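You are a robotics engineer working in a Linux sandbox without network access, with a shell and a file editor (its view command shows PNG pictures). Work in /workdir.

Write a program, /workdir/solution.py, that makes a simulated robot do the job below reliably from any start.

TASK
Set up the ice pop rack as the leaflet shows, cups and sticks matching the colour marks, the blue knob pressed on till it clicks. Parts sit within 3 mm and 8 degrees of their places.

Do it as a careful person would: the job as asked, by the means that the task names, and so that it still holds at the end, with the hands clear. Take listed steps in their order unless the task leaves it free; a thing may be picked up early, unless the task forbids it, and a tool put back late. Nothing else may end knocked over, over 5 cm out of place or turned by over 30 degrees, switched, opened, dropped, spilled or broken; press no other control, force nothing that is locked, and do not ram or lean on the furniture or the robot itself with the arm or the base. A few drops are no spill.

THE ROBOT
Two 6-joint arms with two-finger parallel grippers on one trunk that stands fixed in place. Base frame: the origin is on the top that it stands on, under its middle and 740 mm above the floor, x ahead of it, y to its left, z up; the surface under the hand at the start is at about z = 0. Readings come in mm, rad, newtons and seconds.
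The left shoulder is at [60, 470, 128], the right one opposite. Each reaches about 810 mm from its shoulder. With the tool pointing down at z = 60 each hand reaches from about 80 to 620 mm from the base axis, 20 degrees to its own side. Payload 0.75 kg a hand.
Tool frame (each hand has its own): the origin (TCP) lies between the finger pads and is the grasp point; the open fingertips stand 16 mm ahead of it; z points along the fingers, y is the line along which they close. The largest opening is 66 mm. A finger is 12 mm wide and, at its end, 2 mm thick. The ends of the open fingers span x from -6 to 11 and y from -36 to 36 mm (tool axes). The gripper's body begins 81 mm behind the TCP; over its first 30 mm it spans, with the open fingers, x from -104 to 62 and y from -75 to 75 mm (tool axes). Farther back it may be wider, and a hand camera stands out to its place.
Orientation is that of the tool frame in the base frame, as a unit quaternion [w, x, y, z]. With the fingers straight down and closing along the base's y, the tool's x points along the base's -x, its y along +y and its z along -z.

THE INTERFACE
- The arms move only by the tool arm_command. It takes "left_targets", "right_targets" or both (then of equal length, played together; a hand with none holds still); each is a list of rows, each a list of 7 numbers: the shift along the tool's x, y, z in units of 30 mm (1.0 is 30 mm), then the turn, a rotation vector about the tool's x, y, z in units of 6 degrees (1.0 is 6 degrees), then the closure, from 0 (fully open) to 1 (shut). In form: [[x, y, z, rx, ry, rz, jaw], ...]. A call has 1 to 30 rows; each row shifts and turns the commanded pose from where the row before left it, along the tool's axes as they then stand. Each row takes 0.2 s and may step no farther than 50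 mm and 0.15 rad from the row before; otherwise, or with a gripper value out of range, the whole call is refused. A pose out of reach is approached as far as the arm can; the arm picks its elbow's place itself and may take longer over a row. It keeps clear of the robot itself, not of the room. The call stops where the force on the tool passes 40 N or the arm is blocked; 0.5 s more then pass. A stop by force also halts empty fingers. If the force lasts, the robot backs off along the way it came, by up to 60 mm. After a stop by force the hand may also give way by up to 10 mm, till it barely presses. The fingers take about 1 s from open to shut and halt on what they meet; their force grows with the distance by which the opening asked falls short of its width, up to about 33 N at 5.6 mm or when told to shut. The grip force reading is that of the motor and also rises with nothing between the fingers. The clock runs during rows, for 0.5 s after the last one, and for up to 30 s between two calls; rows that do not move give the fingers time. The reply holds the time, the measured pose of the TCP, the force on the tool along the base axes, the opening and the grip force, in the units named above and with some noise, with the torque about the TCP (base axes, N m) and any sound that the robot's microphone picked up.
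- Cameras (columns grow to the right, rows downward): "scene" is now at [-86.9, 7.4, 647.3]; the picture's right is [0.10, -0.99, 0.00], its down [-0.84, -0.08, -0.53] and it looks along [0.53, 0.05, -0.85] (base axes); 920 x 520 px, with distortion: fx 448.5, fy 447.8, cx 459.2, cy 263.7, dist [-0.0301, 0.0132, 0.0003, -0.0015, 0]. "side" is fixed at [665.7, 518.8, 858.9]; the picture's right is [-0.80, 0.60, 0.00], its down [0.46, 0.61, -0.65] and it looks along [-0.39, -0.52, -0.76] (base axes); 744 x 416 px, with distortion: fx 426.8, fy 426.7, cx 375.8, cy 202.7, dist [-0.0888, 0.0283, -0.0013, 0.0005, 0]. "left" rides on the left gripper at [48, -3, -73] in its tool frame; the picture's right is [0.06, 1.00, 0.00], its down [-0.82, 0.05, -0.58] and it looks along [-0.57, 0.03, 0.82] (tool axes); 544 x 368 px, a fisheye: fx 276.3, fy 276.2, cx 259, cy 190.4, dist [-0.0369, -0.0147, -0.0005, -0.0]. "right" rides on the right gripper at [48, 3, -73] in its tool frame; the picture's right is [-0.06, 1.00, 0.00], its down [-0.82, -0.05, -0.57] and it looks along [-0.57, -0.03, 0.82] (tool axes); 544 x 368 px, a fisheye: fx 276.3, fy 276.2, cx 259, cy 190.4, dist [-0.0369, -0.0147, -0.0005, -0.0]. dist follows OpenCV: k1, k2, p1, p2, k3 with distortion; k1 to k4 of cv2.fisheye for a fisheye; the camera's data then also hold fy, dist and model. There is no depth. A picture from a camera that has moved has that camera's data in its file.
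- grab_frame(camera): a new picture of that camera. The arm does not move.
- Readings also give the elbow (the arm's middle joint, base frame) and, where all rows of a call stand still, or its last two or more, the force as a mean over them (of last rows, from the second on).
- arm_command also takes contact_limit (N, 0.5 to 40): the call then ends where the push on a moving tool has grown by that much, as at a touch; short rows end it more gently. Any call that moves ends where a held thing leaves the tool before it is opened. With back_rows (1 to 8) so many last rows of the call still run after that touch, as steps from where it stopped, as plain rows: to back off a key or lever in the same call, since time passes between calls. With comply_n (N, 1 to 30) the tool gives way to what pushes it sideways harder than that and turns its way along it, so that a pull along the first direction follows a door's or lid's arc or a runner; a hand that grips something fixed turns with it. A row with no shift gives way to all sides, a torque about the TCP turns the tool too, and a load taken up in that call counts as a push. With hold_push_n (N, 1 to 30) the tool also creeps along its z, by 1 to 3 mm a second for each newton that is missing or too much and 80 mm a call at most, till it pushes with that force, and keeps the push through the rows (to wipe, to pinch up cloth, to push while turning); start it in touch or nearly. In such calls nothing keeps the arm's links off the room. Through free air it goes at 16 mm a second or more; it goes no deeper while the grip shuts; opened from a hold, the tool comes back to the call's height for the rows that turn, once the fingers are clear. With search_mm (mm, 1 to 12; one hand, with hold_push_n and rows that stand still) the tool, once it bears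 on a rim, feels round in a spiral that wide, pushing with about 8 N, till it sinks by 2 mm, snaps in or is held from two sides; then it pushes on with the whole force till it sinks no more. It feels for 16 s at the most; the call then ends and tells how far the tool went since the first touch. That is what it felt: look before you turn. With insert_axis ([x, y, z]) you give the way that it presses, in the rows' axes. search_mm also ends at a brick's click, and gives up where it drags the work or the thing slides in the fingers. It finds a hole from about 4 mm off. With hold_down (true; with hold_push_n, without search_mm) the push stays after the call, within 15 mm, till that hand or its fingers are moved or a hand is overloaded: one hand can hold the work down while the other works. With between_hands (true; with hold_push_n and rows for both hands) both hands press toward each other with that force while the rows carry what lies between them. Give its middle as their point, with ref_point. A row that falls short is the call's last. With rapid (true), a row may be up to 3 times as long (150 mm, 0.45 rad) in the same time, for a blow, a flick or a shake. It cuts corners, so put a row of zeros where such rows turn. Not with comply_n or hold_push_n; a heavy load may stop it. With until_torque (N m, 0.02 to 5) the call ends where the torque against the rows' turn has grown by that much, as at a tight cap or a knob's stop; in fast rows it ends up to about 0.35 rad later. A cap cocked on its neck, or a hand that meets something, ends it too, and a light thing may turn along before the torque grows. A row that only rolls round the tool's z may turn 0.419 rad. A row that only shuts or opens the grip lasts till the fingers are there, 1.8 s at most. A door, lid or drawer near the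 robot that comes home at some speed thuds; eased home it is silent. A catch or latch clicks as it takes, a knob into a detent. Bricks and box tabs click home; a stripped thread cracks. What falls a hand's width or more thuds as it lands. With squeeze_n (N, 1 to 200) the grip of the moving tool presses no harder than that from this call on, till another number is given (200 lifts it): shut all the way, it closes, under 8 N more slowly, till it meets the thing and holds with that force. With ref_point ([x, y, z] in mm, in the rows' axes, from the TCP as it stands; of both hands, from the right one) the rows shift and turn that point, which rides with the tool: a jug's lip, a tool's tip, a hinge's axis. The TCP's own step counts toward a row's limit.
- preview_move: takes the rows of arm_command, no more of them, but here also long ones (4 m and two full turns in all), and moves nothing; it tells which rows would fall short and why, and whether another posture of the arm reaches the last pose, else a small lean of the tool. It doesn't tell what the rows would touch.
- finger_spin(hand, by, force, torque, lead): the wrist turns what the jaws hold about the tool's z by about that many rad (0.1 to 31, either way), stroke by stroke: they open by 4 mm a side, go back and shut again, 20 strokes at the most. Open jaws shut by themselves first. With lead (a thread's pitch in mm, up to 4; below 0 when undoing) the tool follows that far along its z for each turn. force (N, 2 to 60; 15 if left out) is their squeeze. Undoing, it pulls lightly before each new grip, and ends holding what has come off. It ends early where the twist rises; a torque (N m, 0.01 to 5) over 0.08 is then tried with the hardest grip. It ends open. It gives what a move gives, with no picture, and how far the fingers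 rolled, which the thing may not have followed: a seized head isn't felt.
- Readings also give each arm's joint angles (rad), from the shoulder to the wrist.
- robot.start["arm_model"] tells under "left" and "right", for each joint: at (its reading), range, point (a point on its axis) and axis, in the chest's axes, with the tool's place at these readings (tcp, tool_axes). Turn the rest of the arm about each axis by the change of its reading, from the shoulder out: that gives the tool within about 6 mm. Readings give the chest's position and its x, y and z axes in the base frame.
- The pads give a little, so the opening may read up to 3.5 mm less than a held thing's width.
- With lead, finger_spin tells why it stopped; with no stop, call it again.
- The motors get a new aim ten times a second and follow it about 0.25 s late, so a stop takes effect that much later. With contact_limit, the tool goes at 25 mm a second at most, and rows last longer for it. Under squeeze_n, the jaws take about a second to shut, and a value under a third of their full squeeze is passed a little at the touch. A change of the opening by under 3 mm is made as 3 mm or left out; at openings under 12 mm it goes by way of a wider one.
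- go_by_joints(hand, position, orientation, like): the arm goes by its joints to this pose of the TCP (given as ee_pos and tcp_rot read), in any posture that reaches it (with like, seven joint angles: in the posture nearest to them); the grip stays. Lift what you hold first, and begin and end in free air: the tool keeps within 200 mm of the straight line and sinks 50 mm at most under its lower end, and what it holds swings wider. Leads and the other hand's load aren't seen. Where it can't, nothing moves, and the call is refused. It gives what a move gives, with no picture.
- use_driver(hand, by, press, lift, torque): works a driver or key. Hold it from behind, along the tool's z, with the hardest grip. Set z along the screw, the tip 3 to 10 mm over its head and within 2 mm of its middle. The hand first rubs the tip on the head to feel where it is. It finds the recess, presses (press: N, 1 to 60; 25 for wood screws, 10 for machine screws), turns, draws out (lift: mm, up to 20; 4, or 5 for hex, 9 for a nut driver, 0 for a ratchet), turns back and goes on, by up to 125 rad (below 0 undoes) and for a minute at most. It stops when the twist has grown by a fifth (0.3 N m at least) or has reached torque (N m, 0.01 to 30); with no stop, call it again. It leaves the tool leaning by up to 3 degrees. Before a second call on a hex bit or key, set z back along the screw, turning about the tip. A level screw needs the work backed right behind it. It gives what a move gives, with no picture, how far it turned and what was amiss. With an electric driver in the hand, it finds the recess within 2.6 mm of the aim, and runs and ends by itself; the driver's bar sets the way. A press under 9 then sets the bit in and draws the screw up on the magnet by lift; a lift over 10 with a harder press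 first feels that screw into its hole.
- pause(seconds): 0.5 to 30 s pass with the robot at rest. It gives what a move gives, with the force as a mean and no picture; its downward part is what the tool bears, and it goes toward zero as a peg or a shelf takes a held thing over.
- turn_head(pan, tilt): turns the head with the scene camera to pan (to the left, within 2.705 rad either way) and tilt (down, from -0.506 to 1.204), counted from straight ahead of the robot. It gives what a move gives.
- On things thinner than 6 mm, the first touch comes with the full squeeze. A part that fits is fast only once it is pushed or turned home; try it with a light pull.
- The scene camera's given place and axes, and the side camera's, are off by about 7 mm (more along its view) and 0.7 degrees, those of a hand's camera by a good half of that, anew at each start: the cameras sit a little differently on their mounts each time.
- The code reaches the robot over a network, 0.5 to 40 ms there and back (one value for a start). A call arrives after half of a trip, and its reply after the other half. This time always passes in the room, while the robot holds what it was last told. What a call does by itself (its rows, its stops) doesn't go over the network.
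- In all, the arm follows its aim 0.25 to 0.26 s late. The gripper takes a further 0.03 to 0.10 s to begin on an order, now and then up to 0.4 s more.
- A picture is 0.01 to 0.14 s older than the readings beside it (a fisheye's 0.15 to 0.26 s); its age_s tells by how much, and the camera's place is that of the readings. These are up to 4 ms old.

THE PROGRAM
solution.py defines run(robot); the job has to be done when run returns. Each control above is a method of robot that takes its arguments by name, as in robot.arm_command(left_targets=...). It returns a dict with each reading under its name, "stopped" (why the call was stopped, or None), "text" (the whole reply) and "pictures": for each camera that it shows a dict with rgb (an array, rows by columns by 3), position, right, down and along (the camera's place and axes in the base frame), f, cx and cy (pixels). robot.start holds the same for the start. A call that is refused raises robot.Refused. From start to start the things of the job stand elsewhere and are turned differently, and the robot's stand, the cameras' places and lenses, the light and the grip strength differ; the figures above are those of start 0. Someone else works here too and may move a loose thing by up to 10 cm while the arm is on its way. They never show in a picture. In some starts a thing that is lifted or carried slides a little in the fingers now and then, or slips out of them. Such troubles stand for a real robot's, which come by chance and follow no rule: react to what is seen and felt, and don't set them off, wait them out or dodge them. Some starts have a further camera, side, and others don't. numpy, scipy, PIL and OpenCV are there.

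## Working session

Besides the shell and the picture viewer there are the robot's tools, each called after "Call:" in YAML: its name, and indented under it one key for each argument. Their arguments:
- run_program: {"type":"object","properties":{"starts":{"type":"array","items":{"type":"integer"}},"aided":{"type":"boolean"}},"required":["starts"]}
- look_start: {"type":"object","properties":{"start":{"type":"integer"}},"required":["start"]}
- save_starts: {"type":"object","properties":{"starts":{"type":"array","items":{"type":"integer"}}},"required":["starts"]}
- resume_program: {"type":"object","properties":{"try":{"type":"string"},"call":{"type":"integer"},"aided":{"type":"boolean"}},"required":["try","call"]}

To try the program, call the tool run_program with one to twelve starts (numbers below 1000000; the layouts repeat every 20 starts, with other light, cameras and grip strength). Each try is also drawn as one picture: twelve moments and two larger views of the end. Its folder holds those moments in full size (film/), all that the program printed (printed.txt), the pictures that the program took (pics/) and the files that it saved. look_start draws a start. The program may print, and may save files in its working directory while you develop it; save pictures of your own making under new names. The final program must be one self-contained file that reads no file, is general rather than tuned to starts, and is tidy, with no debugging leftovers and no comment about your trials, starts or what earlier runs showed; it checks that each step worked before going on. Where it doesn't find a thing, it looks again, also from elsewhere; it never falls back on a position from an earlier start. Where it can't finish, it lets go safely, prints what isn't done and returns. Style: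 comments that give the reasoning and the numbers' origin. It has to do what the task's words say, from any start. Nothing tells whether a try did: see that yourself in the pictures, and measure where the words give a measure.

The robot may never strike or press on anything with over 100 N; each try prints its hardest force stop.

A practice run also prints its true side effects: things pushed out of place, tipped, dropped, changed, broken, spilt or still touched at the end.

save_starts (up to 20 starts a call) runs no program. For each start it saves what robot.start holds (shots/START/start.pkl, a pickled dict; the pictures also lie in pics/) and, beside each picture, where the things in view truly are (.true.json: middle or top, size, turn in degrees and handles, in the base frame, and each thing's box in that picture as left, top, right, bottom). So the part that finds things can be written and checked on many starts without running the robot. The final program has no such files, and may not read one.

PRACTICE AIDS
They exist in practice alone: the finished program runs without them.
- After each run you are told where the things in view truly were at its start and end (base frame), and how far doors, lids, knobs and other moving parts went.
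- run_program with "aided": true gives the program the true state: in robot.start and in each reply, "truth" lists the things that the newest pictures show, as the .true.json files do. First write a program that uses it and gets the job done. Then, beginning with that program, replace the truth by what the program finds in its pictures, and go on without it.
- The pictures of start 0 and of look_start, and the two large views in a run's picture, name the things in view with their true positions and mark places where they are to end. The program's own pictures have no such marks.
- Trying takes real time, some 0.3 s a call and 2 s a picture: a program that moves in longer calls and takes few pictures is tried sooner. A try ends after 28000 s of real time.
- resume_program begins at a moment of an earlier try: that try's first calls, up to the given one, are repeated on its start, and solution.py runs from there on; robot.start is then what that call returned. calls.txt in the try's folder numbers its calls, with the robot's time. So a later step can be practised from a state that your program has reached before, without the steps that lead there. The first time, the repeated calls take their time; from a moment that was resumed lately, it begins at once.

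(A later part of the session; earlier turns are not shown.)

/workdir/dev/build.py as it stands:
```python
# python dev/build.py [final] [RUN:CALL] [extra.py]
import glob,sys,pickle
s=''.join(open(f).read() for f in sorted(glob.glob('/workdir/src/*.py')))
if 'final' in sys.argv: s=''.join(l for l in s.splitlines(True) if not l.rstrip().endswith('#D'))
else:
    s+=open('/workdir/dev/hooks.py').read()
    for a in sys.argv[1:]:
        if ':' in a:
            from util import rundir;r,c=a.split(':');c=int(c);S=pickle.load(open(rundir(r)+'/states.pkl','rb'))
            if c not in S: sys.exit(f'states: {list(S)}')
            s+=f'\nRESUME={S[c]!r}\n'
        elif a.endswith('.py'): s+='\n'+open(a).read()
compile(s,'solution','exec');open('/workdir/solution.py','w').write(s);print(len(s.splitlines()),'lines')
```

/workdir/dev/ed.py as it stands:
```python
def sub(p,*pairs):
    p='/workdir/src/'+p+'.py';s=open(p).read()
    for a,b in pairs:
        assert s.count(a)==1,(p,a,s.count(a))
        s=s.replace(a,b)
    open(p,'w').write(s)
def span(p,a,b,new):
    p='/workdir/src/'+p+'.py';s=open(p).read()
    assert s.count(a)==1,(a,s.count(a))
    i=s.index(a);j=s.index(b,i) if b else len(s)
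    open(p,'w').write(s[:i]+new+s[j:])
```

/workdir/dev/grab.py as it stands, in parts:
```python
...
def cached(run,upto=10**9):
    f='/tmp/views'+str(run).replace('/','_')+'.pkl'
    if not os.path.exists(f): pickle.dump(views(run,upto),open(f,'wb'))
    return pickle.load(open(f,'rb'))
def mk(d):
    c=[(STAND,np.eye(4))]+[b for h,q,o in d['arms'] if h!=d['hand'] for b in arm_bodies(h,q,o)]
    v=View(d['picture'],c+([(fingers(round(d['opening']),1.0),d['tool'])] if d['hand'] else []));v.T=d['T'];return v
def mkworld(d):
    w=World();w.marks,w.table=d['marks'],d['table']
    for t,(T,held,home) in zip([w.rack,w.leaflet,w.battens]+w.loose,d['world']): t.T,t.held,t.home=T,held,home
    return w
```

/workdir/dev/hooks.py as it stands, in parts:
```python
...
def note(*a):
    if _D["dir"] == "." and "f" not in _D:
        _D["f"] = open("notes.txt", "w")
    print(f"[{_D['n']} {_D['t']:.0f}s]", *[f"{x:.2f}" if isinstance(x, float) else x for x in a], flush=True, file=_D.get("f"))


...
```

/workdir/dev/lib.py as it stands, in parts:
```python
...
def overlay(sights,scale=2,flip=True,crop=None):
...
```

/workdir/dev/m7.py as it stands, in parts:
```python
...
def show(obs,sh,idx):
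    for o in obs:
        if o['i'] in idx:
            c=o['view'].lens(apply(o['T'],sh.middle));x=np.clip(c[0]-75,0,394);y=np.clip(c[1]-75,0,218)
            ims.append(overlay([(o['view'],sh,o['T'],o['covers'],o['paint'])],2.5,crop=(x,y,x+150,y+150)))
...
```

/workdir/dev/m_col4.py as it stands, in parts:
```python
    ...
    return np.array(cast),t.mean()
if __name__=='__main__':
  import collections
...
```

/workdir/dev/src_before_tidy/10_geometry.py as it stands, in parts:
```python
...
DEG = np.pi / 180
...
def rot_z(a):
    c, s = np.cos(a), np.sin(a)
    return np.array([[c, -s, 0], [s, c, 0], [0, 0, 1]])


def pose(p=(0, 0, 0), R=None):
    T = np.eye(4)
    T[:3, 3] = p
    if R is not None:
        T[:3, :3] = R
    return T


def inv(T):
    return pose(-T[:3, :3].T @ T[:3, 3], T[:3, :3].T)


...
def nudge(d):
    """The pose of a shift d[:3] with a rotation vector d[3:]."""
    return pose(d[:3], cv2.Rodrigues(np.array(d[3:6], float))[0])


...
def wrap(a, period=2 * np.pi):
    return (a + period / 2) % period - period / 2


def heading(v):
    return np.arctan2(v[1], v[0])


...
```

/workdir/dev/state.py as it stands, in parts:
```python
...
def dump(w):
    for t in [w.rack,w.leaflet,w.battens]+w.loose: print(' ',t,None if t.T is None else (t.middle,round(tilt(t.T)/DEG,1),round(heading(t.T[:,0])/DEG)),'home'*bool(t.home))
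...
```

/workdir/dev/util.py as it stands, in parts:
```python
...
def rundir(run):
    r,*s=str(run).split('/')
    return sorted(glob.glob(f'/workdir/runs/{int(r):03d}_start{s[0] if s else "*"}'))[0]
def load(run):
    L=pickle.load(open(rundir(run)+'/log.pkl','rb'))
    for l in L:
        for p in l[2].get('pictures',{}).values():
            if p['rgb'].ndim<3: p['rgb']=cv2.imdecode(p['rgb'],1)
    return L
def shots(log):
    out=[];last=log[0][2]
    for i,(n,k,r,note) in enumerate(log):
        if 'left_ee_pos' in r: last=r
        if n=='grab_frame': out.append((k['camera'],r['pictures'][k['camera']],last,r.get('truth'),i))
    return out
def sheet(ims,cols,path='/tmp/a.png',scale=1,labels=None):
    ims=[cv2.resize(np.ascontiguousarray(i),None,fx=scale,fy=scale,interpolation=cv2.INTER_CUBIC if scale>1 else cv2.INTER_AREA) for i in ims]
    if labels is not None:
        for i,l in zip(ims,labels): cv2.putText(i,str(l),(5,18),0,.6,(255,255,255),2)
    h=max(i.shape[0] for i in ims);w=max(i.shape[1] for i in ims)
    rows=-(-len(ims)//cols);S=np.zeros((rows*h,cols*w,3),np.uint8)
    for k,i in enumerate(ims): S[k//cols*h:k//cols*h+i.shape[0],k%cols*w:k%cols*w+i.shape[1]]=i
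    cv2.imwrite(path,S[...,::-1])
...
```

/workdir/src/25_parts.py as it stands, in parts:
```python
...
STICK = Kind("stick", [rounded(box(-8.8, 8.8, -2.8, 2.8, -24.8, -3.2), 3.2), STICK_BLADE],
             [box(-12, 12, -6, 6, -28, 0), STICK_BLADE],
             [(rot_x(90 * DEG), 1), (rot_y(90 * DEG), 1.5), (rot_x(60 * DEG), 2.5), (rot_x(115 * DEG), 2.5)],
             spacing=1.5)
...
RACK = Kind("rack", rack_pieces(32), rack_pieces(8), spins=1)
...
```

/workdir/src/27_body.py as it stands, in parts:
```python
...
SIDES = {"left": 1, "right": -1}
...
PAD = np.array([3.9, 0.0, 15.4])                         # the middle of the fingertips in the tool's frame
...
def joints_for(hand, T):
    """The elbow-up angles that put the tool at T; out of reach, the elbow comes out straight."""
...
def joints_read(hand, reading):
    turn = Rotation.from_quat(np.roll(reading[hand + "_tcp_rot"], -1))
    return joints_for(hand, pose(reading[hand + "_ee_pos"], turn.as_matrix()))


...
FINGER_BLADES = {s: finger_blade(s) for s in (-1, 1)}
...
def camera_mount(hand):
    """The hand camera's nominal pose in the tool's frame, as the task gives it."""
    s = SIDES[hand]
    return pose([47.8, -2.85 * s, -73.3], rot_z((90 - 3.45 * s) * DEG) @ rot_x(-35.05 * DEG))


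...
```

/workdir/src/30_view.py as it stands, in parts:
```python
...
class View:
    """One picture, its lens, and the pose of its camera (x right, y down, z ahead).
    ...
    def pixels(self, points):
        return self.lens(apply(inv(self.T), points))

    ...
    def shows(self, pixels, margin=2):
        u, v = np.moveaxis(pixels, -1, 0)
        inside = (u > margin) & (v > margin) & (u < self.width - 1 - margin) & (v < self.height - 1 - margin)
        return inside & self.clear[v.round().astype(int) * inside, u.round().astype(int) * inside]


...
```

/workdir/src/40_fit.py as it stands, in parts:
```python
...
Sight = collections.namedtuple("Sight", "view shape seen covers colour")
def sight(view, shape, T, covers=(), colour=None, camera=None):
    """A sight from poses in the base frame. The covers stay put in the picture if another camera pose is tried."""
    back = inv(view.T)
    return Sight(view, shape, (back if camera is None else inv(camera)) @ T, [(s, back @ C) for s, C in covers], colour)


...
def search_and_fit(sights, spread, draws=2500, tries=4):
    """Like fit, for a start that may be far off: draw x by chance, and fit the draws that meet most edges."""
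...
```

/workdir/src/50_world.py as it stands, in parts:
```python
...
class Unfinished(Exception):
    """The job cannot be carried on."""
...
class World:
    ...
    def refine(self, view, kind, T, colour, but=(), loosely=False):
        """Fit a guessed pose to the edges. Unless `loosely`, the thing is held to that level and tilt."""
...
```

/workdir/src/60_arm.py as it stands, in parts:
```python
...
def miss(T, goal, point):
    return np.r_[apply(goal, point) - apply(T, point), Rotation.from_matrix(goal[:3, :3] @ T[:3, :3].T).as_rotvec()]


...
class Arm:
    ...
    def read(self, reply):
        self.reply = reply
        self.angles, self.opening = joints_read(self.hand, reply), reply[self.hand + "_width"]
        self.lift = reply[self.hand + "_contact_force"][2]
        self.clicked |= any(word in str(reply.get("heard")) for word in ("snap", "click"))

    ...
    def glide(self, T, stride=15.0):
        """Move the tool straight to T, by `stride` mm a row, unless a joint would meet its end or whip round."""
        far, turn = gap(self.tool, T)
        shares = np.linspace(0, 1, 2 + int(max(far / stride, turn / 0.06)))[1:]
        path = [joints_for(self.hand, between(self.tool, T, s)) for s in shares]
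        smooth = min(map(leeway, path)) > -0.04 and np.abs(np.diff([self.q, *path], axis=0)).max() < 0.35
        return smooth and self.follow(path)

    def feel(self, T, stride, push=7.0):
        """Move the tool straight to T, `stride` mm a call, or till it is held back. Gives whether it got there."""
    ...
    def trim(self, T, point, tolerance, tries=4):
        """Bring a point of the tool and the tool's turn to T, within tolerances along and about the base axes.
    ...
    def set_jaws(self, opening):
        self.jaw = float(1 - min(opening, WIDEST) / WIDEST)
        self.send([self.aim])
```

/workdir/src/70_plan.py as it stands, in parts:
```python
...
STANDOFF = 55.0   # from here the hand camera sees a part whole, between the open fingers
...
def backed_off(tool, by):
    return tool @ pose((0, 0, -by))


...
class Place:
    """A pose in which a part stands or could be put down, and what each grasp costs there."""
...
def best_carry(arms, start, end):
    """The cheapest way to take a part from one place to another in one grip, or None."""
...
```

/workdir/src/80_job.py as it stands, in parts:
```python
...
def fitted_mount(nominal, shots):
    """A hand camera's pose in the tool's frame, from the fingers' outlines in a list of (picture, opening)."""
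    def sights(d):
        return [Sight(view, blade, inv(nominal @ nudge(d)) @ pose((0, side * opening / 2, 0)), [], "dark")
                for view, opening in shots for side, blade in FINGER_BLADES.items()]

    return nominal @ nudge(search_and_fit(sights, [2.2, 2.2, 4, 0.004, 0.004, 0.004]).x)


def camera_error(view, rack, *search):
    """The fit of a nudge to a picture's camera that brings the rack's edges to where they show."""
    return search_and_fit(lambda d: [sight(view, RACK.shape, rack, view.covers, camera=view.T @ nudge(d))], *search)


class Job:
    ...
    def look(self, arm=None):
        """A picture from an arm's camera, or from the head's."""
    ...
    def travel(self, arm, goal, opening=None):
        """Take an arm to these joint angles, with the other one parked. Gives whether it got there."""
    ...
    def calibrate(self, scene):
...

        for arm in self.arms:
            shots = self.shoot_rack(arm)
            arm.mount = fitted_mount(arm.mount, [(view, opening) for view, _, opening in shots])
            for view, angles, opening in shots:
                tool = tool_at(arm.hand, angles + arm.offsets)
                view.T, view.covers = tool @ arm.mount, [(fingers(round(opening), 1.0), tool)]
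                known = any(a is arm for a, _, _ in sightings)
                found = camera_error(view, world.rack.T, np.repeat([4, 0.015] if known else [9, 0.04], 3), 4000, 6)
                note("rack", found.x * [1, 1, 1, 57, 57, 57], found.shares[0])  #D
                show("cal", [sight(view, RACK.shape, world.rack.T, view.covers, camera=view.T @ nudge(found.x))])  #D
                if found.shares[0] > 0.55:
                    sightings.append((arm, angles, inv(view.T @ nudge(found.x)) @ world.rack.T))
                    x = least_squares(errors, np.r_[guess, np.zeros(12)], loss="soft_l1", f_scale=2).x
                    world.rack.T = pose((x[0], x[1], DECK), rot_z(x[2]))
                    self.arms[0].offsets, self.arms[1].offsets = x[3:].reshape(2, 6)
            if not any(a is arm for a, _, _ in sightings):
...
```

View /tmp/a.png

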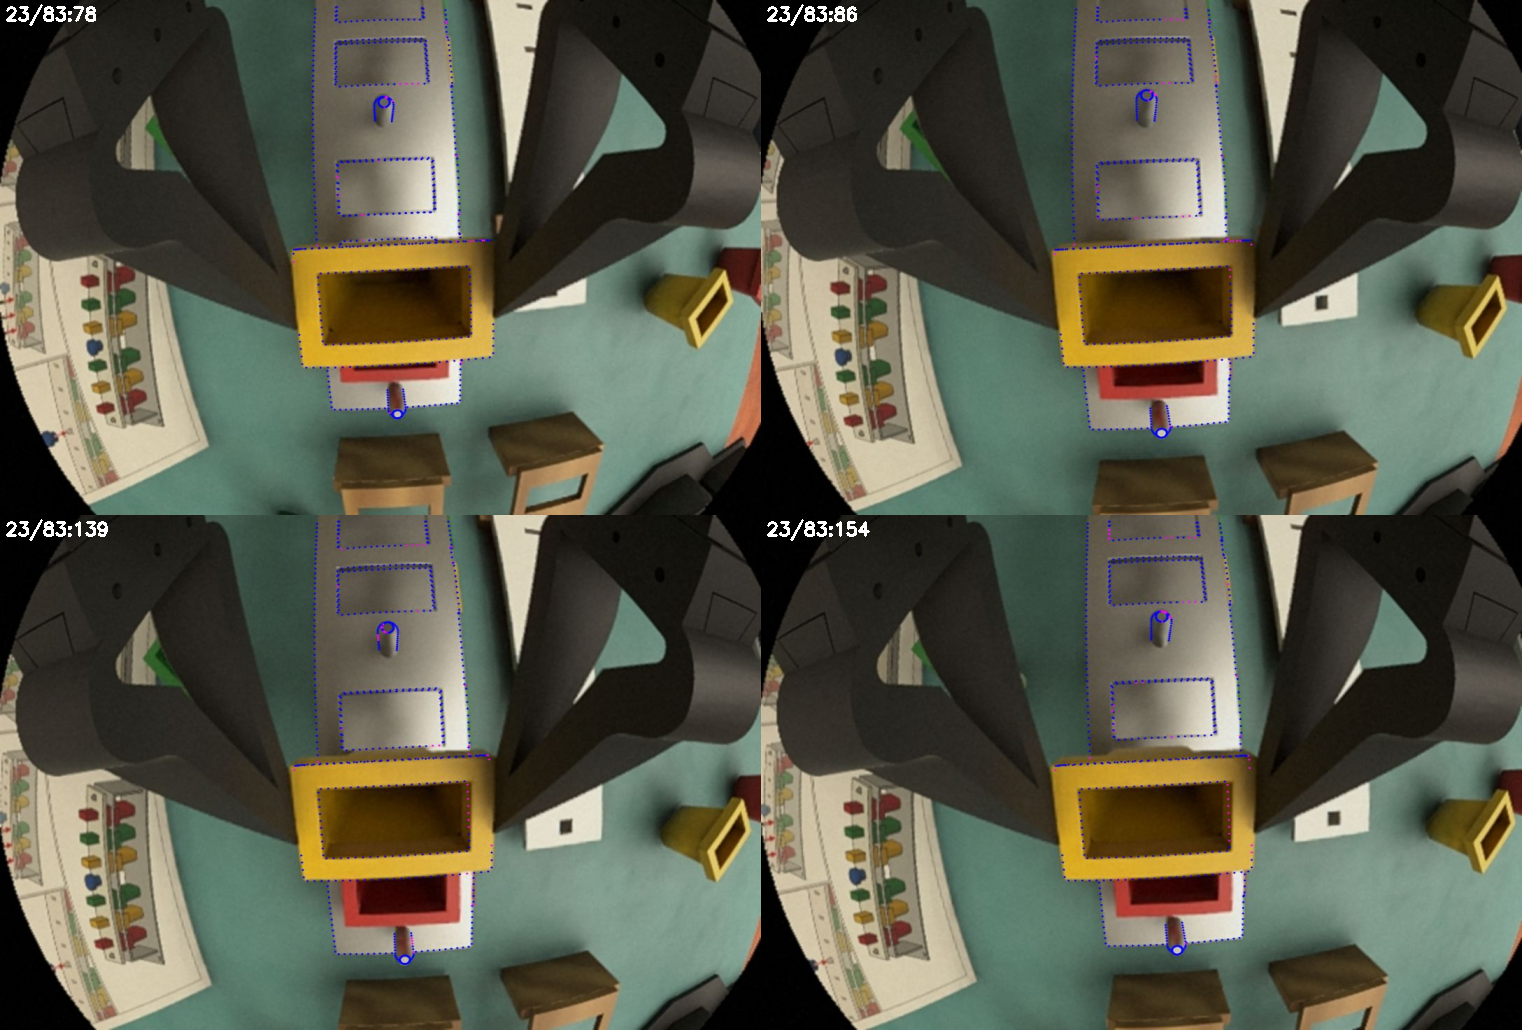

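```bash
cd /workdir; cat dev/grab.py dev/lib.py dev/util.py | head -150; grep -h "mount" runs/0{16,19,22}_start*/notes.txt | sed 's/  */ /g' | cut -d' ' -f4- | head -20
```

```text
# cached(run) -> {call: dict(picture, T, covers..., world things)} replayed with that run's own solution.py
from replay import *
import lib
def views(run,upto=10**9):
    src=open(rundir(run)+'/solution.py').read()
    G={'__name__':'sol'};exec(src,G);G['_D']['dir']=None;D=G['_D'];G['note']=lambda *a:None
    V={};ol=G['Job'].look
    def look(s,arm=None):
        v=ol(s,arm);w=s.world
        V[D['n']]=dict(picture=v.picture,T=v.T,rack=w.rack.T,hand=arm and arm.hand,tool=arm and arm.tool,opening=arm and arm.opening,grip=arm.grip if arm and arm.load else None,
           load=arm and arm.load and (arm.load.kind.name,arm.load.colour),truth=D['truth'],marks=w.marks,table=w.table,caller=sys._getframe(1).f_code.co_name,
           arms=[(a.hand,a.q,a.opening) for a in s.arms],handled=None if getattr(s,'handled',None) is None else w.loose.index(s.handled),
           world=[(t.T,t.held,bool(t.home)) for t in [w.rack,w.leaflet,w.battens]+w.loose]);return v
    G['Job'].look=look
    job=G['Job'](G['dev_begin'](Replay(run,upto)))
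    try: job.work()
    except (End,G['Unfinished']): pass
    return V
import sys
def cached(run,upto=10**9):
    f='/tmp/views'+str(run).replace('/','_')+'.pkl'
    if not os.path.exists(f): pickle.dump(views(run,upto),open(f,'wb'))
    return pickle.load(open(f,'rb'))
def mk(d):
    c=[(STAND,np.eye(4))]+[b for h,q,o in d['arms'] if h!=d['hand'] for b in arm_bodies(h,q,o)]
    v=View(d['picture'],c+([(fingers(round(d['opening']),1.0),d['tool'])] if d['hand'] else []));v.T=d['T'];return v
def mkworld(d):
    w=World();w.marks,w.table=d['marks'],d['table']
    for t,(T,held,home) in zip([w.rack,w.leaflet,w.battens]+w.loose,d['world']): t.T,t.held,t.home=T,held,home
    return w
import os; os.environ["OPENBLAS_NUM_THREADS"]="1"
import glob as _g
for _f in sorted(_g.glob('/workdir/src/*.py')): exec(compile(open(_f).read(),_f,'exec'))
exec(open('/workdir/dev/hooks.py').read());_D['dir']=None
from util import *
np.set_printoptions(suppress=True,linewidth=200,precision=2)
def overlay(sights,scale=2,flip=True,crop=None):
    v=sights[0][0];im=cv2.resize(v.rgb,None,fx=scale,fy=scale,interpolation=cv2.INTER_CUBIC)
    for s in sights:
        e=Edges(s,3)
        if not len(e.points): continue
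        g,b=e.choose(s.seen,1.0)
        for p,bb in zip(e.start,b):
            cv2.circle(im,tuple(int(round(x)) for x in ((p+.5)*scale-.5)*8),7,(255,0,255) if bb<.3 else (0,0,255),-1,cv2.LINE_AA,3)
    if crop is not None: im=im[max(0,int(crop[1]*scale)):int(crop[3]*scale),max(0,int(crop[0]*scale)):int(crop[2]*scale)]
    return im[::-1,::-1] if flip and v.fisheye else im
def painted(v):
    col=dict(table=(0,90,90),pale=(220,220,220),wood=(150,90,20),red=(255,0,0),yellow=(255,255,0),green=(0,255,0),blue=(0,80,255))
    return sum(v.paint(c)[...,None]*np.array(k) for c,k in col.items()).clip(0,255).astype(np.uint8)
from basic import q2R
def read_pose(r,h): return pose(r[h+'_ee_pos'],Rotation.from_quat(np.roll(r[h+'_tcp_rot'],-1)).as_matrix())
def start(i): return pickle.load(open(f'/workdir/shots/{i}/start.pkl','rb'))
def truth(i):
    T={}
    for f in glob.glob(f'/workdir/shots/{i}/pics/*.true.json'):
        for t in json.load(open(f))['things']: T[(t['name'],tuple(t['centre']))]=t
    return list(T.values())
import pickle,cv2,numpy as np,glob,json
def rundir(run):
    r,*s=str(run).split('/')
    return sorted(glob.glob(f'/workdir/runs/{int(r):03d}_start{s[0] if s else "*"}'))[0]
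def load(run):
    L=pickle.load(open(rundir(run)+'/log.pkl','rb'))
    for l in L:
        for p in l[2].get('pictures',{}).values():
            if p['rgb'].ndim<3: p['rgb']=cv2.imdecode(p['rgb'],1)
    return L
def shots(log):
    out=[];last=log[0][2]
    for i,(n,k,r,note) in enumerate(log):
        if 'left_ee_pos' in r: last=r
        if n=='grab_frame': out.append((k['camera'],r['pictures'][k['camera']],last,r.get('truth'),i))
    return out
def sheet(ims,cols,path='/tmp/a.png',scale=1,labels=None):
    ims=[cv2.resize(np.ascontiguousarray(i),None,fx=scale,fy=scale,interpolation=cv2.INTER_CUBIC if scale>1 else cv2.INTER_AREA) for i in ims]
    if labels is not None:
        for i,l in zip(ims,labels): cv2.putText(i,str(l),(5,18),0,.6,(255,255,255),2)
    h=max(i.shape[0] for i in ims);w=max(i.shape[1] for i in ims)
    rows=-(-len(ims)//cols);S=np.zeros((rows*h,cols*w,3),np.uint8)
    for k,i in enumerate(ims): S[k//cols*h:k//cols*h+i.shape[0],k%cols*w:k%cols*w+i.shape[1]]=i
    cv2.imwrite(path,S[...,::-1])
def plots(panels,cols,path='/tmp/a.png',size=(700,170)):
    """panels: list of (title,[(x,y),...])"""
    ims=[];C=[(0,0,200),(220,0,0),(0,150,0),(200,120,0)]
    for title,ss in panels:
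        im=np.full((size[1],size[0],3),255,np.uint8);X=np.concatenate([s[0] for s in ss]);Y=np.concatenate([s[1] for s in ss])
        x0,x1=X.min(),X.max();y0,y1=np.percentile(Y,[.5,99.5])
        for (x,y),c in zip(ss,C*3):
            for a,b in zip(x,y): cv2.circle(im,(int(10+(a-x0)/(x1-x0+1e-9)*(size[0]-20)),int(size[1]-8-(b-y0)/(y1-y0+1e-9)*(size[1]-16))),1,c,-1)
        cv2.putText(im,f'{title} x {x0:.0f}..{x1:.0f} y {y0:.1f}..{y1:.1f}',(5,12),0,.45,(0,0,0),1);im[-1]=im[:,-1]=0;ims.append(im)
    sheet(ims,cols,path)
left [ 3.55 -3.91 -2.51 -0.27 -0.13 0.26] [0.81 0.76 0.85 0.82 0.79 0.72]
right [ 0.49 3.29 -0.27 0.51 0.15 -0.13] [0.8 0.81 0.79 0.75 0.72 0.72]
left [-1.12 -4.16 -1.07 -0.36 0.49 0.5 ] [0.81 0.78 0.84 0.84 0.66 0.68]
right [-1.84 1.87 0.01 0.27 0.49 0.62] [0.78 0.8 0.72 0.68 0.7 0.62]
left [ 3.19 -4.73 -7.16 -0.34 -0.13 -0.08] [0.67 0.52 0.59 0.61 0.57 0.68]
right [-2.09 1.35 5.41 -0.04 -0.05 -0.03] [0.71 0.78 0.58 0.74 0.63 0.63]
left [-0.54 4.53 -2.57 0.3 -0.05 0.32] [0.71 0.62 0.61 0.71 0.68 0.65]
right [ 0.43 5.25 -4.18 0.06 -0.09 -0.01] [0.59 0.62 0.5 0.56 0.53 0.54]
left [-0.99 3.68 3.34 -0.17 -0.03 -0.11] [0.7 0.81 0.73 0.81 0.68 0.65]
right [ 2.38 2.5 -5.01 0.14 0.46 -0.15] [0.81 0.88 0.77 0.83 0.81 0.72]
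left [ 1.77 0.76 7.4 0.17 -0.38 0.05] [0.85 0.85 0.87 0.81 0.7 0.67]
right [-3.11 2.09 6.96 -0.26 0.03 -0.07] [0.79 0.85 0.75 0.83 0.8 0.87]
left [ 3.21 -4.79 -6.7 0.11 0.03 -0.18] [0.88 0.84 0.86 0.82 0.71 0.74]
right [-0.54 3.24 2.62 0.21 -0.16 0.06] [0.84 0.82 0.8 0.76 0.68 0.75]
left [ 0.68 0.16 -1.32 -0.21 -0.19 0.13] [0.73 0.77 0.72 0.84 0.73 0.65]
right [-1.26 -4.61 -3.08 0.23 0.4 0.16] [0.63 0.55 0.66 0.73 0.73 0.61]
left [ 7.01 5.24 1.1 -0.05 0.58 0.45] [0.64 0.64 0.69 0.7 0.62 0.55]
right [-1.94 1.05 -3.71 0.23 0.3 -0.08] [0.67 0.72 0.74 0.77 0.71 0.73]
left [ 0.95 0.36 -0.3 0.08 -0.24 -0.2 ] [0.77 0.76 0.71 0.79 0.65 0.7 ]
right [ 0.02 -0.35 8.74 0.55 0.37 0.15] [0.62 0.71 0.67 0.78 0.6 0.59]
```

```bash
cd /workdir; cat > dev/t_cal.py <<'E'
# t_cal.py RUN/START... : the finger fits of the calibration pictures
import sys
from lib import *
def calshots(run):
    f='/tmp/cal'+run.replace('/','_')+'.pkl'
    if not os.path.exists(f):
        L=pickle.load(open(rundir(run)+'/log.pkl','rb'))[:22]
        for l in L:
            for p in l[2].get('pictures',{}).values(): p['rgb']=cv2.imdecode(p['rgb'],1)
        out={'left':[],'right':[]}
        for cam,p,last,_,i in shots(L):
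            if cam=='scene': out.setdefault('scene',p)
            elif len(out[cam])<3 and i<=18: out[cam].append((p,joints_read(cam,last),last[cam+'_width']))
        pickle.dump(out,open(f,'wb'))
    return pickle.load(open(f,'rb'))
def fsights(hand,sh):
    nominal=camera_mount(hand)
    return lambda d:[Sight(v,b,inv(nominal@nudge(d))@pose((0,s*o/2,0)),[],'dark') for v,_,o in sh for s,b in FINGER_BLADES.items()]
if __name__=='__main__':
  ims=[]
  for run in sys.argv[1:]:
    C=calshots(run)
    for hand in SIDES:
        sh=[(View(p),a,o) for p,a,o in C[hand]];S=fsights(hand,sh)
        f=search_and_fit(S,[2.2,2.2,4,.004,.004,.004])
        g=search_and_fit(S,[2.2,2.2,4,.004,.004,.004],10000,16)
        print(run,hand,f.x*[1,1,1,57,57,57],np.array(f.shares),'|',g.x*[1,1,1,57,57,57],np.array(g.shares),flush=True)
        ims+=[overlay(S(f.x)[2*k:2*k+2]) for k in range(len(sh))]
  sheet(ims[:6],3,scale=.55)
E
dev/py t_cal.py 24/112
```

```text
24/112 left [-5.61 -4.83 -3.62 -0.32  0.39  0.85] [0.21 0.66 0.19 0.78 0.2  0.39] | [-5.97 -3.2  -8.64 -0.04 -0.22  0.3 ] [0.76 0.78 0.68 0.83 0.73 0.61]
24/112 right [-0.35  1.97 -3.49  0.61  0.3   0.37] [0.83 0.87 0.72 0.74 0.78 0.78] | [-0.34  1.96 -3.49  0.61  0.3   0.37] [0.83 0.87 0.72 0.74 0.79 0.78]
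```

View /tmp/a.png

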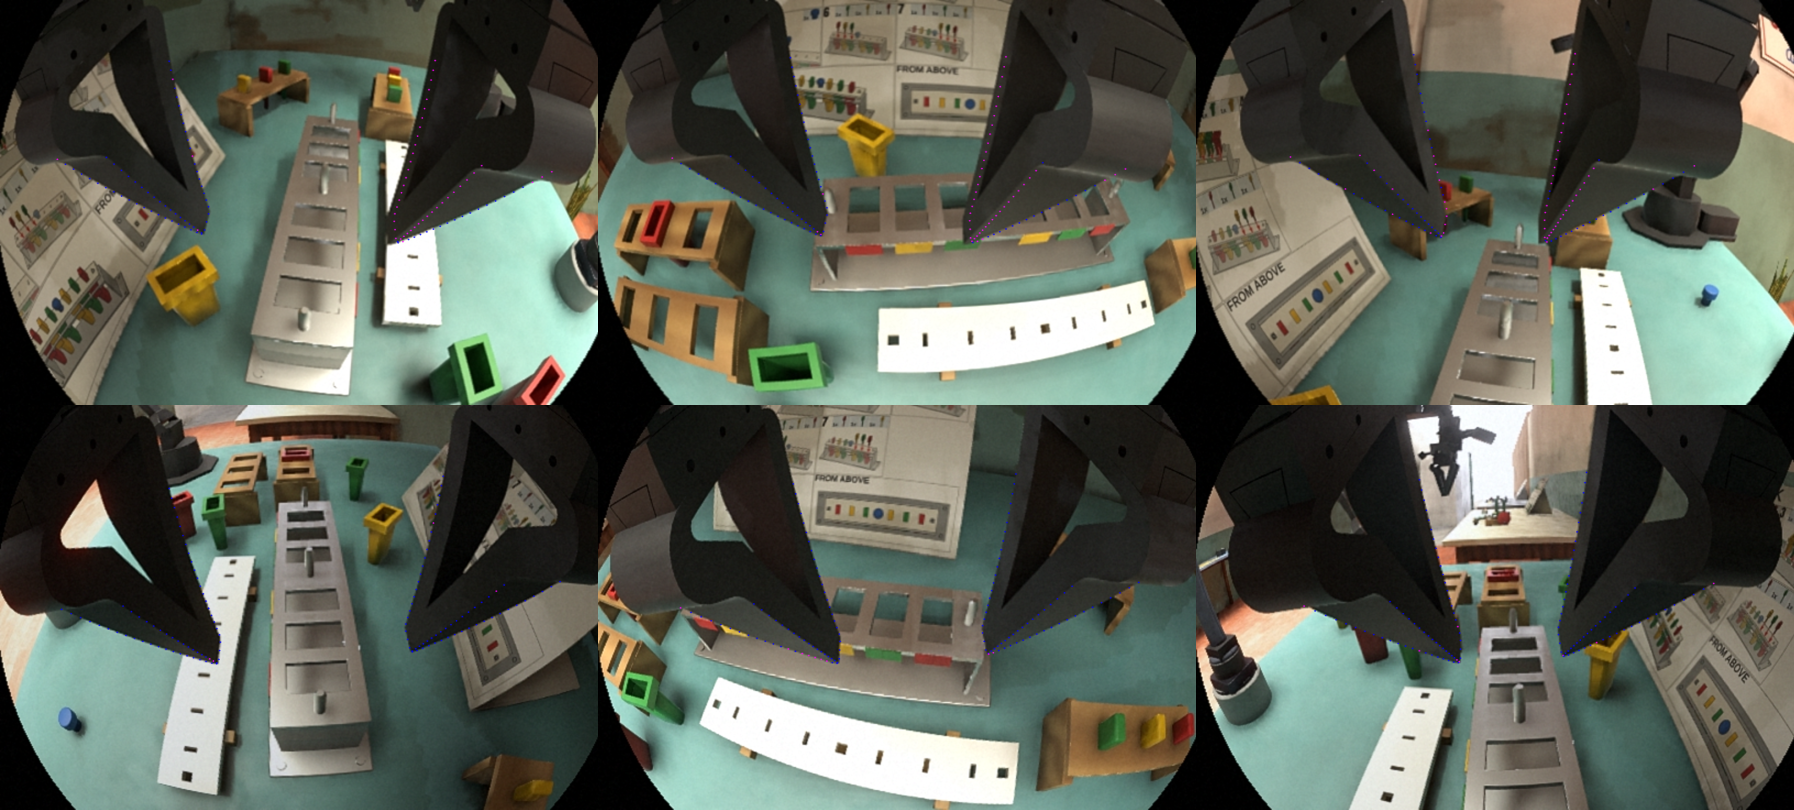

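```bash
cd /workdir; cat > dev/_t.py <<'E'
import sys,time
from t_cal import *
runs=[f.split('/')[-1].lstrip('0').replace('_start','/') for r in (16,19,22,23,24) for f in sorted(glob.glob(f'/workdir/runs/{r:03d}_start*'))]
out={}
for run in runs[int(sys.argv[1])::2]:
    C=calshots(run)
    for hand in SIDES:
        sh=[(View(p),a,o) for p,a,o in C[hand]];S=fsights(hand,sh)
        f=search_and_fit(S,[2.2,2.2,4,.004,.004,.004]);t0=time.time()
        g=search_and_fit(S,[3.5,3.5,6,.006,.006,.006],12000,12)
        out[run,hand]=(f,g,time.time()-t0)
pickle.dump({k:(tuple(f),tuple(g),t) for k,(f,g,t) in out.items()},open(f'/tmp/mounts{sys.argv[1]}.pkl','wb'))
E
(dev/py _t.py 0 & dev/py _t.py 1; wait); python - <<'E'
import pickle,numpy as np
np.set_printoptions(suppress=True,precision=2,linewidth=200)
D={**pickle.load(open('/tmp/mounts0.pkl','rb')),**pickle.load(open('/tmp/mounts1.pkl','rb'))}
k=np.array([1,1,1,57,57,57])
for h in ('left','right'):
    X=np.array([g[0] for (r,hh),(f,g,t) in D.items() if hh==h])*k
    print(h,len(X),X.mean(0),X.std(0),np.abs(X).max(0))
print('time',np.mean([t for f,g,t in D.values()]))
print('min share',np.sort([min(g[2]) for f,g,t in D.values()])[:10],'mean',np.sort([np.mean(g[2]) for f,g,t in D.values()])[:10])
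for key,(f,g,t) in D.items():
    if np.abs(f[0]-g[0])[:3].max()>0.5: print(key,f[0]*k,np.array(f[2]),g[0]*k,np.array(g[2]))
E
```

```text
left 60 [ 0.69  0.14 -0.78  0.01  0.04  0.03] [2.21 2.83 4.48 0.25 0.23 0.22] [ 6.94  5.56 10.76  0.62  0.62  0.54]
right 60 [-0.05  0.11 -0.57  0.06  0.16  0.06] [2.59 2.32 4.89 0.24 0.19 0.18] [ 5.94  5.27 10.5   0.64  0.53  0.63]
time 0.6547626634438832
min share [0.23 0.36 0.36 0.46 0.46 0.47 0.5  0.5  0.51 0.52] mean [0.42 0.48 0.52 0.56 0.56 0.61 0.62 0.64 0.64 0.64]
('24/112', 'left') [-5.61 -4.83 -3.62 -0.32  0.39  0.85] [0.21 0.66 0.19 0.78 0.2  0.39] [-5.96 -3.2  -8.65 -0.05 -0.23  0.3 ] [0.76 0.78 0.68 0.83 0.73 0.61]
```

```bash
cd /workdir; cat > dev/_e.py <<'E'
from ed import *
sub('80_job',("    return nominal @ nudge(search_and_fit(sights, [2.2, 2.2, 4, 0.004, 0.004, 0.004]).x)\n",
"""    # The task's 4 mm and 0.4 degrees are only the usual error; the search goes to three times that.
    return nominal @ nudge(search_and_fit(sights, [3.5, 3.5, 6, 0.004, 0.004, 0.004], 20000, 16).x)
"""))
E
dev/py _e.py; python - <<'E'
import pickle,numpy as np,glob,re
np.set_printoptions(suppress=True,precision=2,linewidth=200)
D={**pickle.load(open('/tmp/mounts0.pkl','rb')),**pickle.load(open('/tmp/mounts1.pkl','rb'))}
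for key,(f,g,t) in D.items():
    if np.mean(g[2])<0.6: print(key,g[0]*[1,1,1,57,57,57],np.array(g[2]))
out=[]
for r in (16,19,22,23,24):
  for f in sorted(glob.glob(f'/workdir/runs/{r:03d}_start*/notes.txt')):
    s=open(f).read();b=s[s.index('offsets'):s.index('head')];b=b[b.index('[['):b.index(']]')]
    R=np.array(re.findall(r'-?\d+\.\d*',b),float).reshape(-1,6)
    sh=[float(l.split()[-1]) for l in s.split('\n') if '] rack [' in l]
    out.append((np.abs(R).max(),f.split('/')[3],len(R),min(sh)))
for o in sorted(out)[::-1][:8]: print(o)
print([o for o in out if o[2]<6 or o[3]<.62])
E
```

```text
('23/87', 'right') [ 1.16 -2.74 -5.86  0.39 -0.06  0.24] [0.54 0.54 0.48 0.63 0.58 0.36]
('24/115', 'right') [4.03 0.94 5.   0.22 0.23 0.25] [0.64 0.59 0.55 0.64 0.46 0.48]
('16/24', 'right') [ 0.46  5.27 -4.18  0.07 -0.11 -0.01] [0.59 0.62 0.5  0.56 0.53 0.55]
('22/70', 'right') [-4.61 -2.57  5.68 -0.28  0.1   0.1 ] [0.39 0.46 0.23 0.55 0.44 0.45]
('23/99', 'right') [ 1.91 -2.88 -2.   -0.03  0.3   0.1 ] [0.45 0.54 0.36 0.54 0.57 0.39]
(np.float64(5.5), '024_start112', 6, 0.74)
(np.float64(4.97), '019_start56', 6, 0.74)
(np.float64(3.58), '022_start68', 6, 0.73)
(np.float64(3.06), '023_start94', 6, 0.74)
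(np.float64(2.95), '019_start44', 6, 0.75)
(np.float64(2.94), '024_start109', 6, 0.69)
(np.float64(2.85), '022_start63', 6, 0.71)
(np.float64(2.83), '024_start113', 6, 0.68)
[]
```

```bash
cd /workdir; cat > dev/_t.py <<'E'
from t_cal import *
ims=[]
for run in ('22/70','23/99'):
    sh=[(View(p),a,o) for p,a,o in calshots(run)['right']];S=fsights('right',sh)
    g=search_and_fit(S,[3.5,3.5,6,.004,.004,.004],20000,16);print(g.x,g.shares)
    ims+=[overlay(S(g.x)[2*k:2*k+2],crop=(60,100,480,368)) for k in range(2)]
sheet(ims,2,scale=.9)
E
dev/py _t.py
```

```text
[-4.6  -2.56  5.68 -0.    0.    0.  ] [np.float64(0.3823368663599276), np.float64(0.4589316218897756), np.float64(0.23326609276880902), np.float64(0.5524139913651891), np.float64(0.44312980922984274), np.float64(0.450055714954025)]
[ 1.95 -2.88 -2.   -0.    0.    0.  ] [np.float64(0.44983752309573694), np.float64(0.5503301057391048), np.float64(0.35930922342415184), np.float64(0.535434401789214), np.float64(0.5752611295793948), np.float64(0.39167336056357144)]
```

View /tmp/a.png

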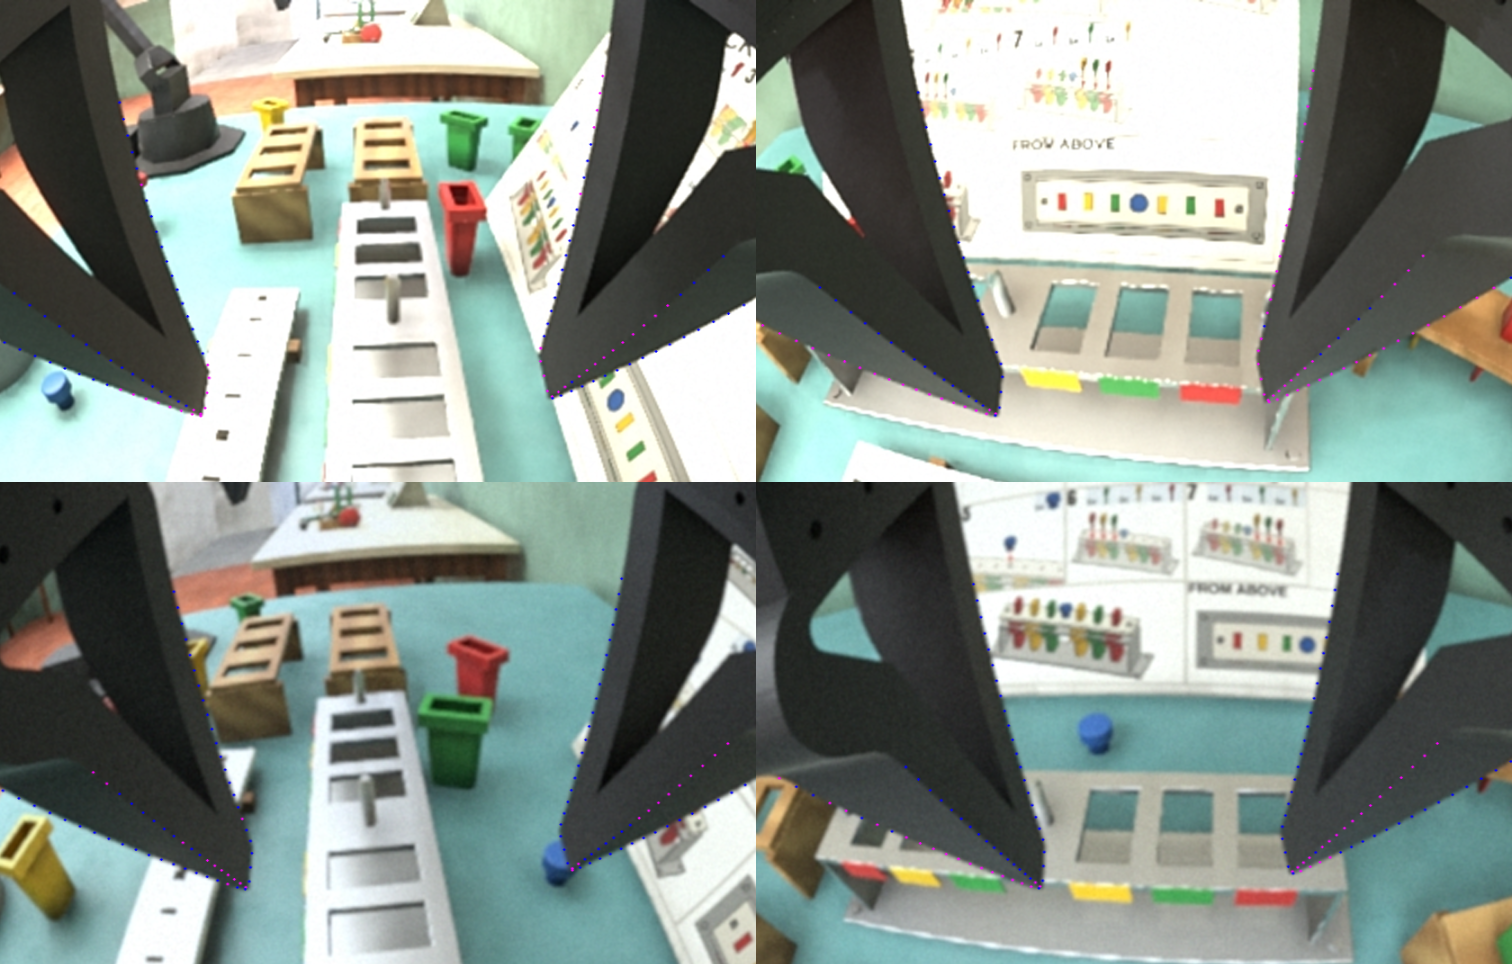

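```bash
cd /workdir; cat > dev/_e.py <<'E'
from ed import *
sub('80_job',("""def camera_error(view, rack, *search):
    \"\"\"The fit of a nudge to a picture's camera that brings the rack's edges to where they show.\"\"\"
    return search_and_fit(lambda d: [sight(view, RACK.shape, rack, view.covers, camera=view.T @ nudge(d))], *search)
""","""def camera_error(view, rack, spread):
    \"\"\"The fit of a nudge to a picture's camera that brings the rack's edges to where they show.\"\"\"
    return search_and_fit(lambda d: [sight(view, RACK.shape, rack, view.covers, camera=view.T @ nudge(d))],
                          spread, 12000, 10)
"""),("else [9, 0.04], 3), 4000, 6)","else [9, 0.04], 3))"))
E
dev/py _e.py; cat > dev/t_yaw.py <<'E'
import sys
from lib import *
from grab import cached,mk,mkworld
for run in sys.argv[1:]:
    V=cached(run);print(run)
    for n,d in V.items():
        if not d['hand']: continue
        w=mkworld(d)
        st=[t for t in w.pops if t.kind is STICK and t.home and t.T is not None]
        if not st: continue
        v=mk(d);out=[]
        for t in sorted(st,key=lambda t:-t.T[1,3]):
            if not v.shows(v.pixels(t.T[:3,3])) or norm(t.T[:3,3]-v.T[:3,3])>260: out.append('    -     ');continue
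            T,sh=w.refine(v,STICK,t.T,t.colour,[t]);out.append(f'{wrap(heading(T[:,0]),np.pi)/DEG:5.1f}({sh:.1f})')
        if any('(' in o for o in out): print(n,d['hand'][0],d['caller'][:6],*out)
E
dev/py t_yaw.py 24/103 24/107
```

```text
24/103
375 r look_a   1.4(0.8)
407 l look_a  -0.5(0.9)
410 l look_a  -0.4(0.9)
422 l check  -0.4(0.9)
435 r look_a  -2.1(0.0)   1.2(0.6)
441 r look_a  -0.2(0.0)   6.2(0.5)
459 r check  -2.5(0.8)  -0.6(0.9)
470 r look_a  -1.4(0.7)  -2.8(0.2)   0.3(0.0)
472 r look_a   1.9(0.8)  -1.9(0.3)   0.2(0.0)
488 r check   1.7(0.8)   1.3(0.8)   1.3(0.8)
500 r look_a     -        2.3(0.8)  -0.4(0.8)  -2.3(0.1)
505 r look_a     -        2.0(0.8)   0.7(0.8)   3.7(0.1)
510 r look_a   2.0(0.8)  -1.4(0.8)   1.1(0.8)   1.9(0.1)
516 r look_a     -        0.5(0.8)  -1.3(0.8)   0.8(0.1)
532 r check   3.6(0.8)   0.7(0.8)  -2.5(0.8)   0.8(0.8)
544 r look_a     -          -       -3.1(0.8)   4.1(0.1)  -8.2(0.1)
546 r look_a     -          -       -3.2(0.8)  -0.8(0.3)  -1.2(0.1)
558 r check     -          -       -2.6(0.8)   3.4(0.8)   0.3(0.9)
24/107
308 r look_a  -1.8(0.1)
310 r look_a   0.7(0.1)
322 r check  -1.0(0.9)
334 r look_a  -0.5(0.0)  -3.1(0.2)
338 r look_a  -0.3(0.1)   9.9(0.1)
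342 r look_a  -1.3(0.4)   3.0(0.1)
347 r look_a   0.9(0.1)   6.4(0.0)
360 r check  -0.8(0.8)  -1.2(0.7)
372 r look_a  -1.2(0.8)   1.4(0.5)   2.0(0.1)
379 r look_a   0.3(0.8)   0.7(0.8)   1.1(0.1)
393 r check   2.0(0.7)   3.6(0.8)   0.5(0.8)
405 r look_a     -        3.4(0.8)  -0.6(0.8)  -0.9(0.1)
407 r look_a     -        3.9(0.8)  -0.6(0.8)   3.4(0.1)
420 r check     -        2.7(0.8)  -1.0(0.8)  -1.3(0.7)
433 r look_a     -          -       -0.1(0.8)  -0.4(0.3)   6.2(0.0)
441 r look_a     -          -        0.4(0.8)  -1.7(0.3)   3.2(0.1)
446 r look_a     -        1.1(0.8)  -1.7(0.8)  -1.0(0.5)  -0.0(0.1)
449 r look_a     -          -       -1.9(0.8)  -0.5(0.4)   2.6(0.1)
464 r check     -          -       -2.1(0.7)   0.3(0.7)   0.5(0.9)
```

```bash
cd /workdir; sed -n 80,140p dev/hooks.py; cat dev/x_lay.py; python -c "
import pickle;print(list(pickle.load(open('runs/024_start107/states.pkl','rb'))))"
```

```text
def dev_state(job):
    w = job.world
    seats = job.seats()
    return dict(arms=[(a.offsets, a.mount, a.lag.weights, a.lag.spread, a.aim, a.adrift, a.jaw) for a in job.arms],
                things=[(t.T, seats.index(t.home) if t.home else None) for t in [w.rack, w.leaflet, w.battens] + w.loose],
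                marks=w.marks, table=w.table, head=job.head_error)


def dev_dump(job):
    _D.setdefault("states", {})[_D["n"]] = _pickle.dumps(dev_state(job))
    if _D["dir"] == ".":
        _pickle.dump(_D["states"], open("states.pkl", "wb"))


def dev_resume(job):
    if "RESUME" not in globals():
        return False
    s, w = _pickle.loads(RESUME), job.world
    w.marks, w.table, job.head_error = s["marks"], s["table"], s["head"]
    for a, v in zip(job.arms, s["arms"]):
        a.offsets, a.mount, a.lag.weights, a.lag.spread, a.aim, a.adrift, a.jaw = v
    for t, (T, h) in zip([w.rack, w.leaflet, w.battens] + w.loose, s["things"]):
        t.T, t.home = T, None if h is None else job.seats()[h]
    if "EXPERIMENT" in globals():
        EXPERIMENT(job)
    return True
_work_on = Job.work_on
_laid = set()
def work_on(job, seat):
    w = job.world
    if seat not in _laid and seat.kind is not GUIDE and (seat.kind is not CUP or seat.y in (108, 32, -70)):
        _laid.add(seat)
        rng = np.random.default_rng(len(_laid) + int(abs(w.rack.T[1, 3]) * 100))
        thing = next(t for t in w.loose if (t.kind, t.colour) == seat[:2] and not t.home and t.T is not None)
        start = Place(w, thing, w.settled(thing))
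        places = [p for p in stopovers(w, thing, True) if p.holder is None and abs(p.T[2, 2]) < 0.35 and p.penalty < 2.3]
        carry = next((c for k in rng.permutation(len(places)) if (c := best_carry(job.arms, start, places[k]))), None)
        if carry:
            arm = carry.arm
            note("===== LAY", thing, carry.end[:3, 3], arm.hand, carry.grasp.width, round(carry.grasp.lean / DEG))
            job.handled, job.trail = thing, thing.middle
            job.travel(arm, joints_for(arm.hand, backed_off(carry.tool, STANDOFF)), carry.grasp.opening)
            with job.minding_slips(arm):
                if job.take(thing, carry):
                    if not job.put(arm, carry.place, carry.end):
                        note("LAY FAILED")
                        job.put_aside(arm, [])
            if thing.T is not None and not thing.held:
                global openness
                real, bias = openness, rng.normal(0, 0.15, 2)
                openness = lambda w, t, p: (None, -np.abs(real(w, t, p)[0] - 25) - 0.15 * norm(p[:, :2] - w.rack.T[:2, 3], axis=1) + p[:, :2] @ bias)
                with contextlib.suppress(Unfinished):
                    job.drag(thing)
                openness = real
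                w.setbacks = []
                note("===== now lost")
                thing.T = None
                job.survey()
            return
    _work_on(job, seat)
Job.work_on = work_on
[18, 45, 71, 99, 131, 146, 175, 205, 234, 266, 296, 322, 360, 393, 420]
```

```bash
cd /workdir; cat > dev/x_twist.py <<'E'
def EXPERIMENT(job):
    w, arm = job.world, job.arms[1]
    for y, sign in ((-70, 1), (-32, -1), (70, 1), (108, -1)):
        thing = next(t for t in w.pops if t.kind is STICK and t.home and t.home.y == y)
        place = Place(w, thing, thing.T, w.guide)
        carry = best_carry([arm], place, place)
        job.travel(arm, joints_for(arm.hand, backed_off(carry.tool, STANDOFF)), 38)
        view = job.look(arm)
        T, share = w.refine(view, STICK, carry.end, thing.colour, [thing])
        tool = T @ carry.grasp.tool
        arm.glide(backed_off(tool, 20)); arm.trim(backed_off(tool, 20), PAD, (1.5, 1.5, 4, 0.03, 0.03, 0.03))
        arm.feel(tool, 7); arm.trim(tool, PAD, (1, 1, 1.5, 0.05, 0.05, 0.05))
        arm.set_jaws(0)
        arm.glide(T @ pose(R=rot_z(sign * 13 * DEG)) @ inv(T) @ arm.tool)
        note("twisted", y, miss(tool, arm.tool, PAD) * [1, 1, 1, 57, 57, 57], arm.opening)
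        arm.set_jaws(40)
        arm.glide(backed_off(arm.tool, STANDOFF - 10), 8)
        view = job.look(arm)
        T, share = w.refine(view, STICK, carry.end, thing.colour, [thing])
        note("seen", wrap(heading(T[:, 0]), np.pi) / DEG, share)
    raise Unfinished("experiment")
E
cd dev; python build.py 24/107:420 x_twist.py
```

```text
2272 lines
```

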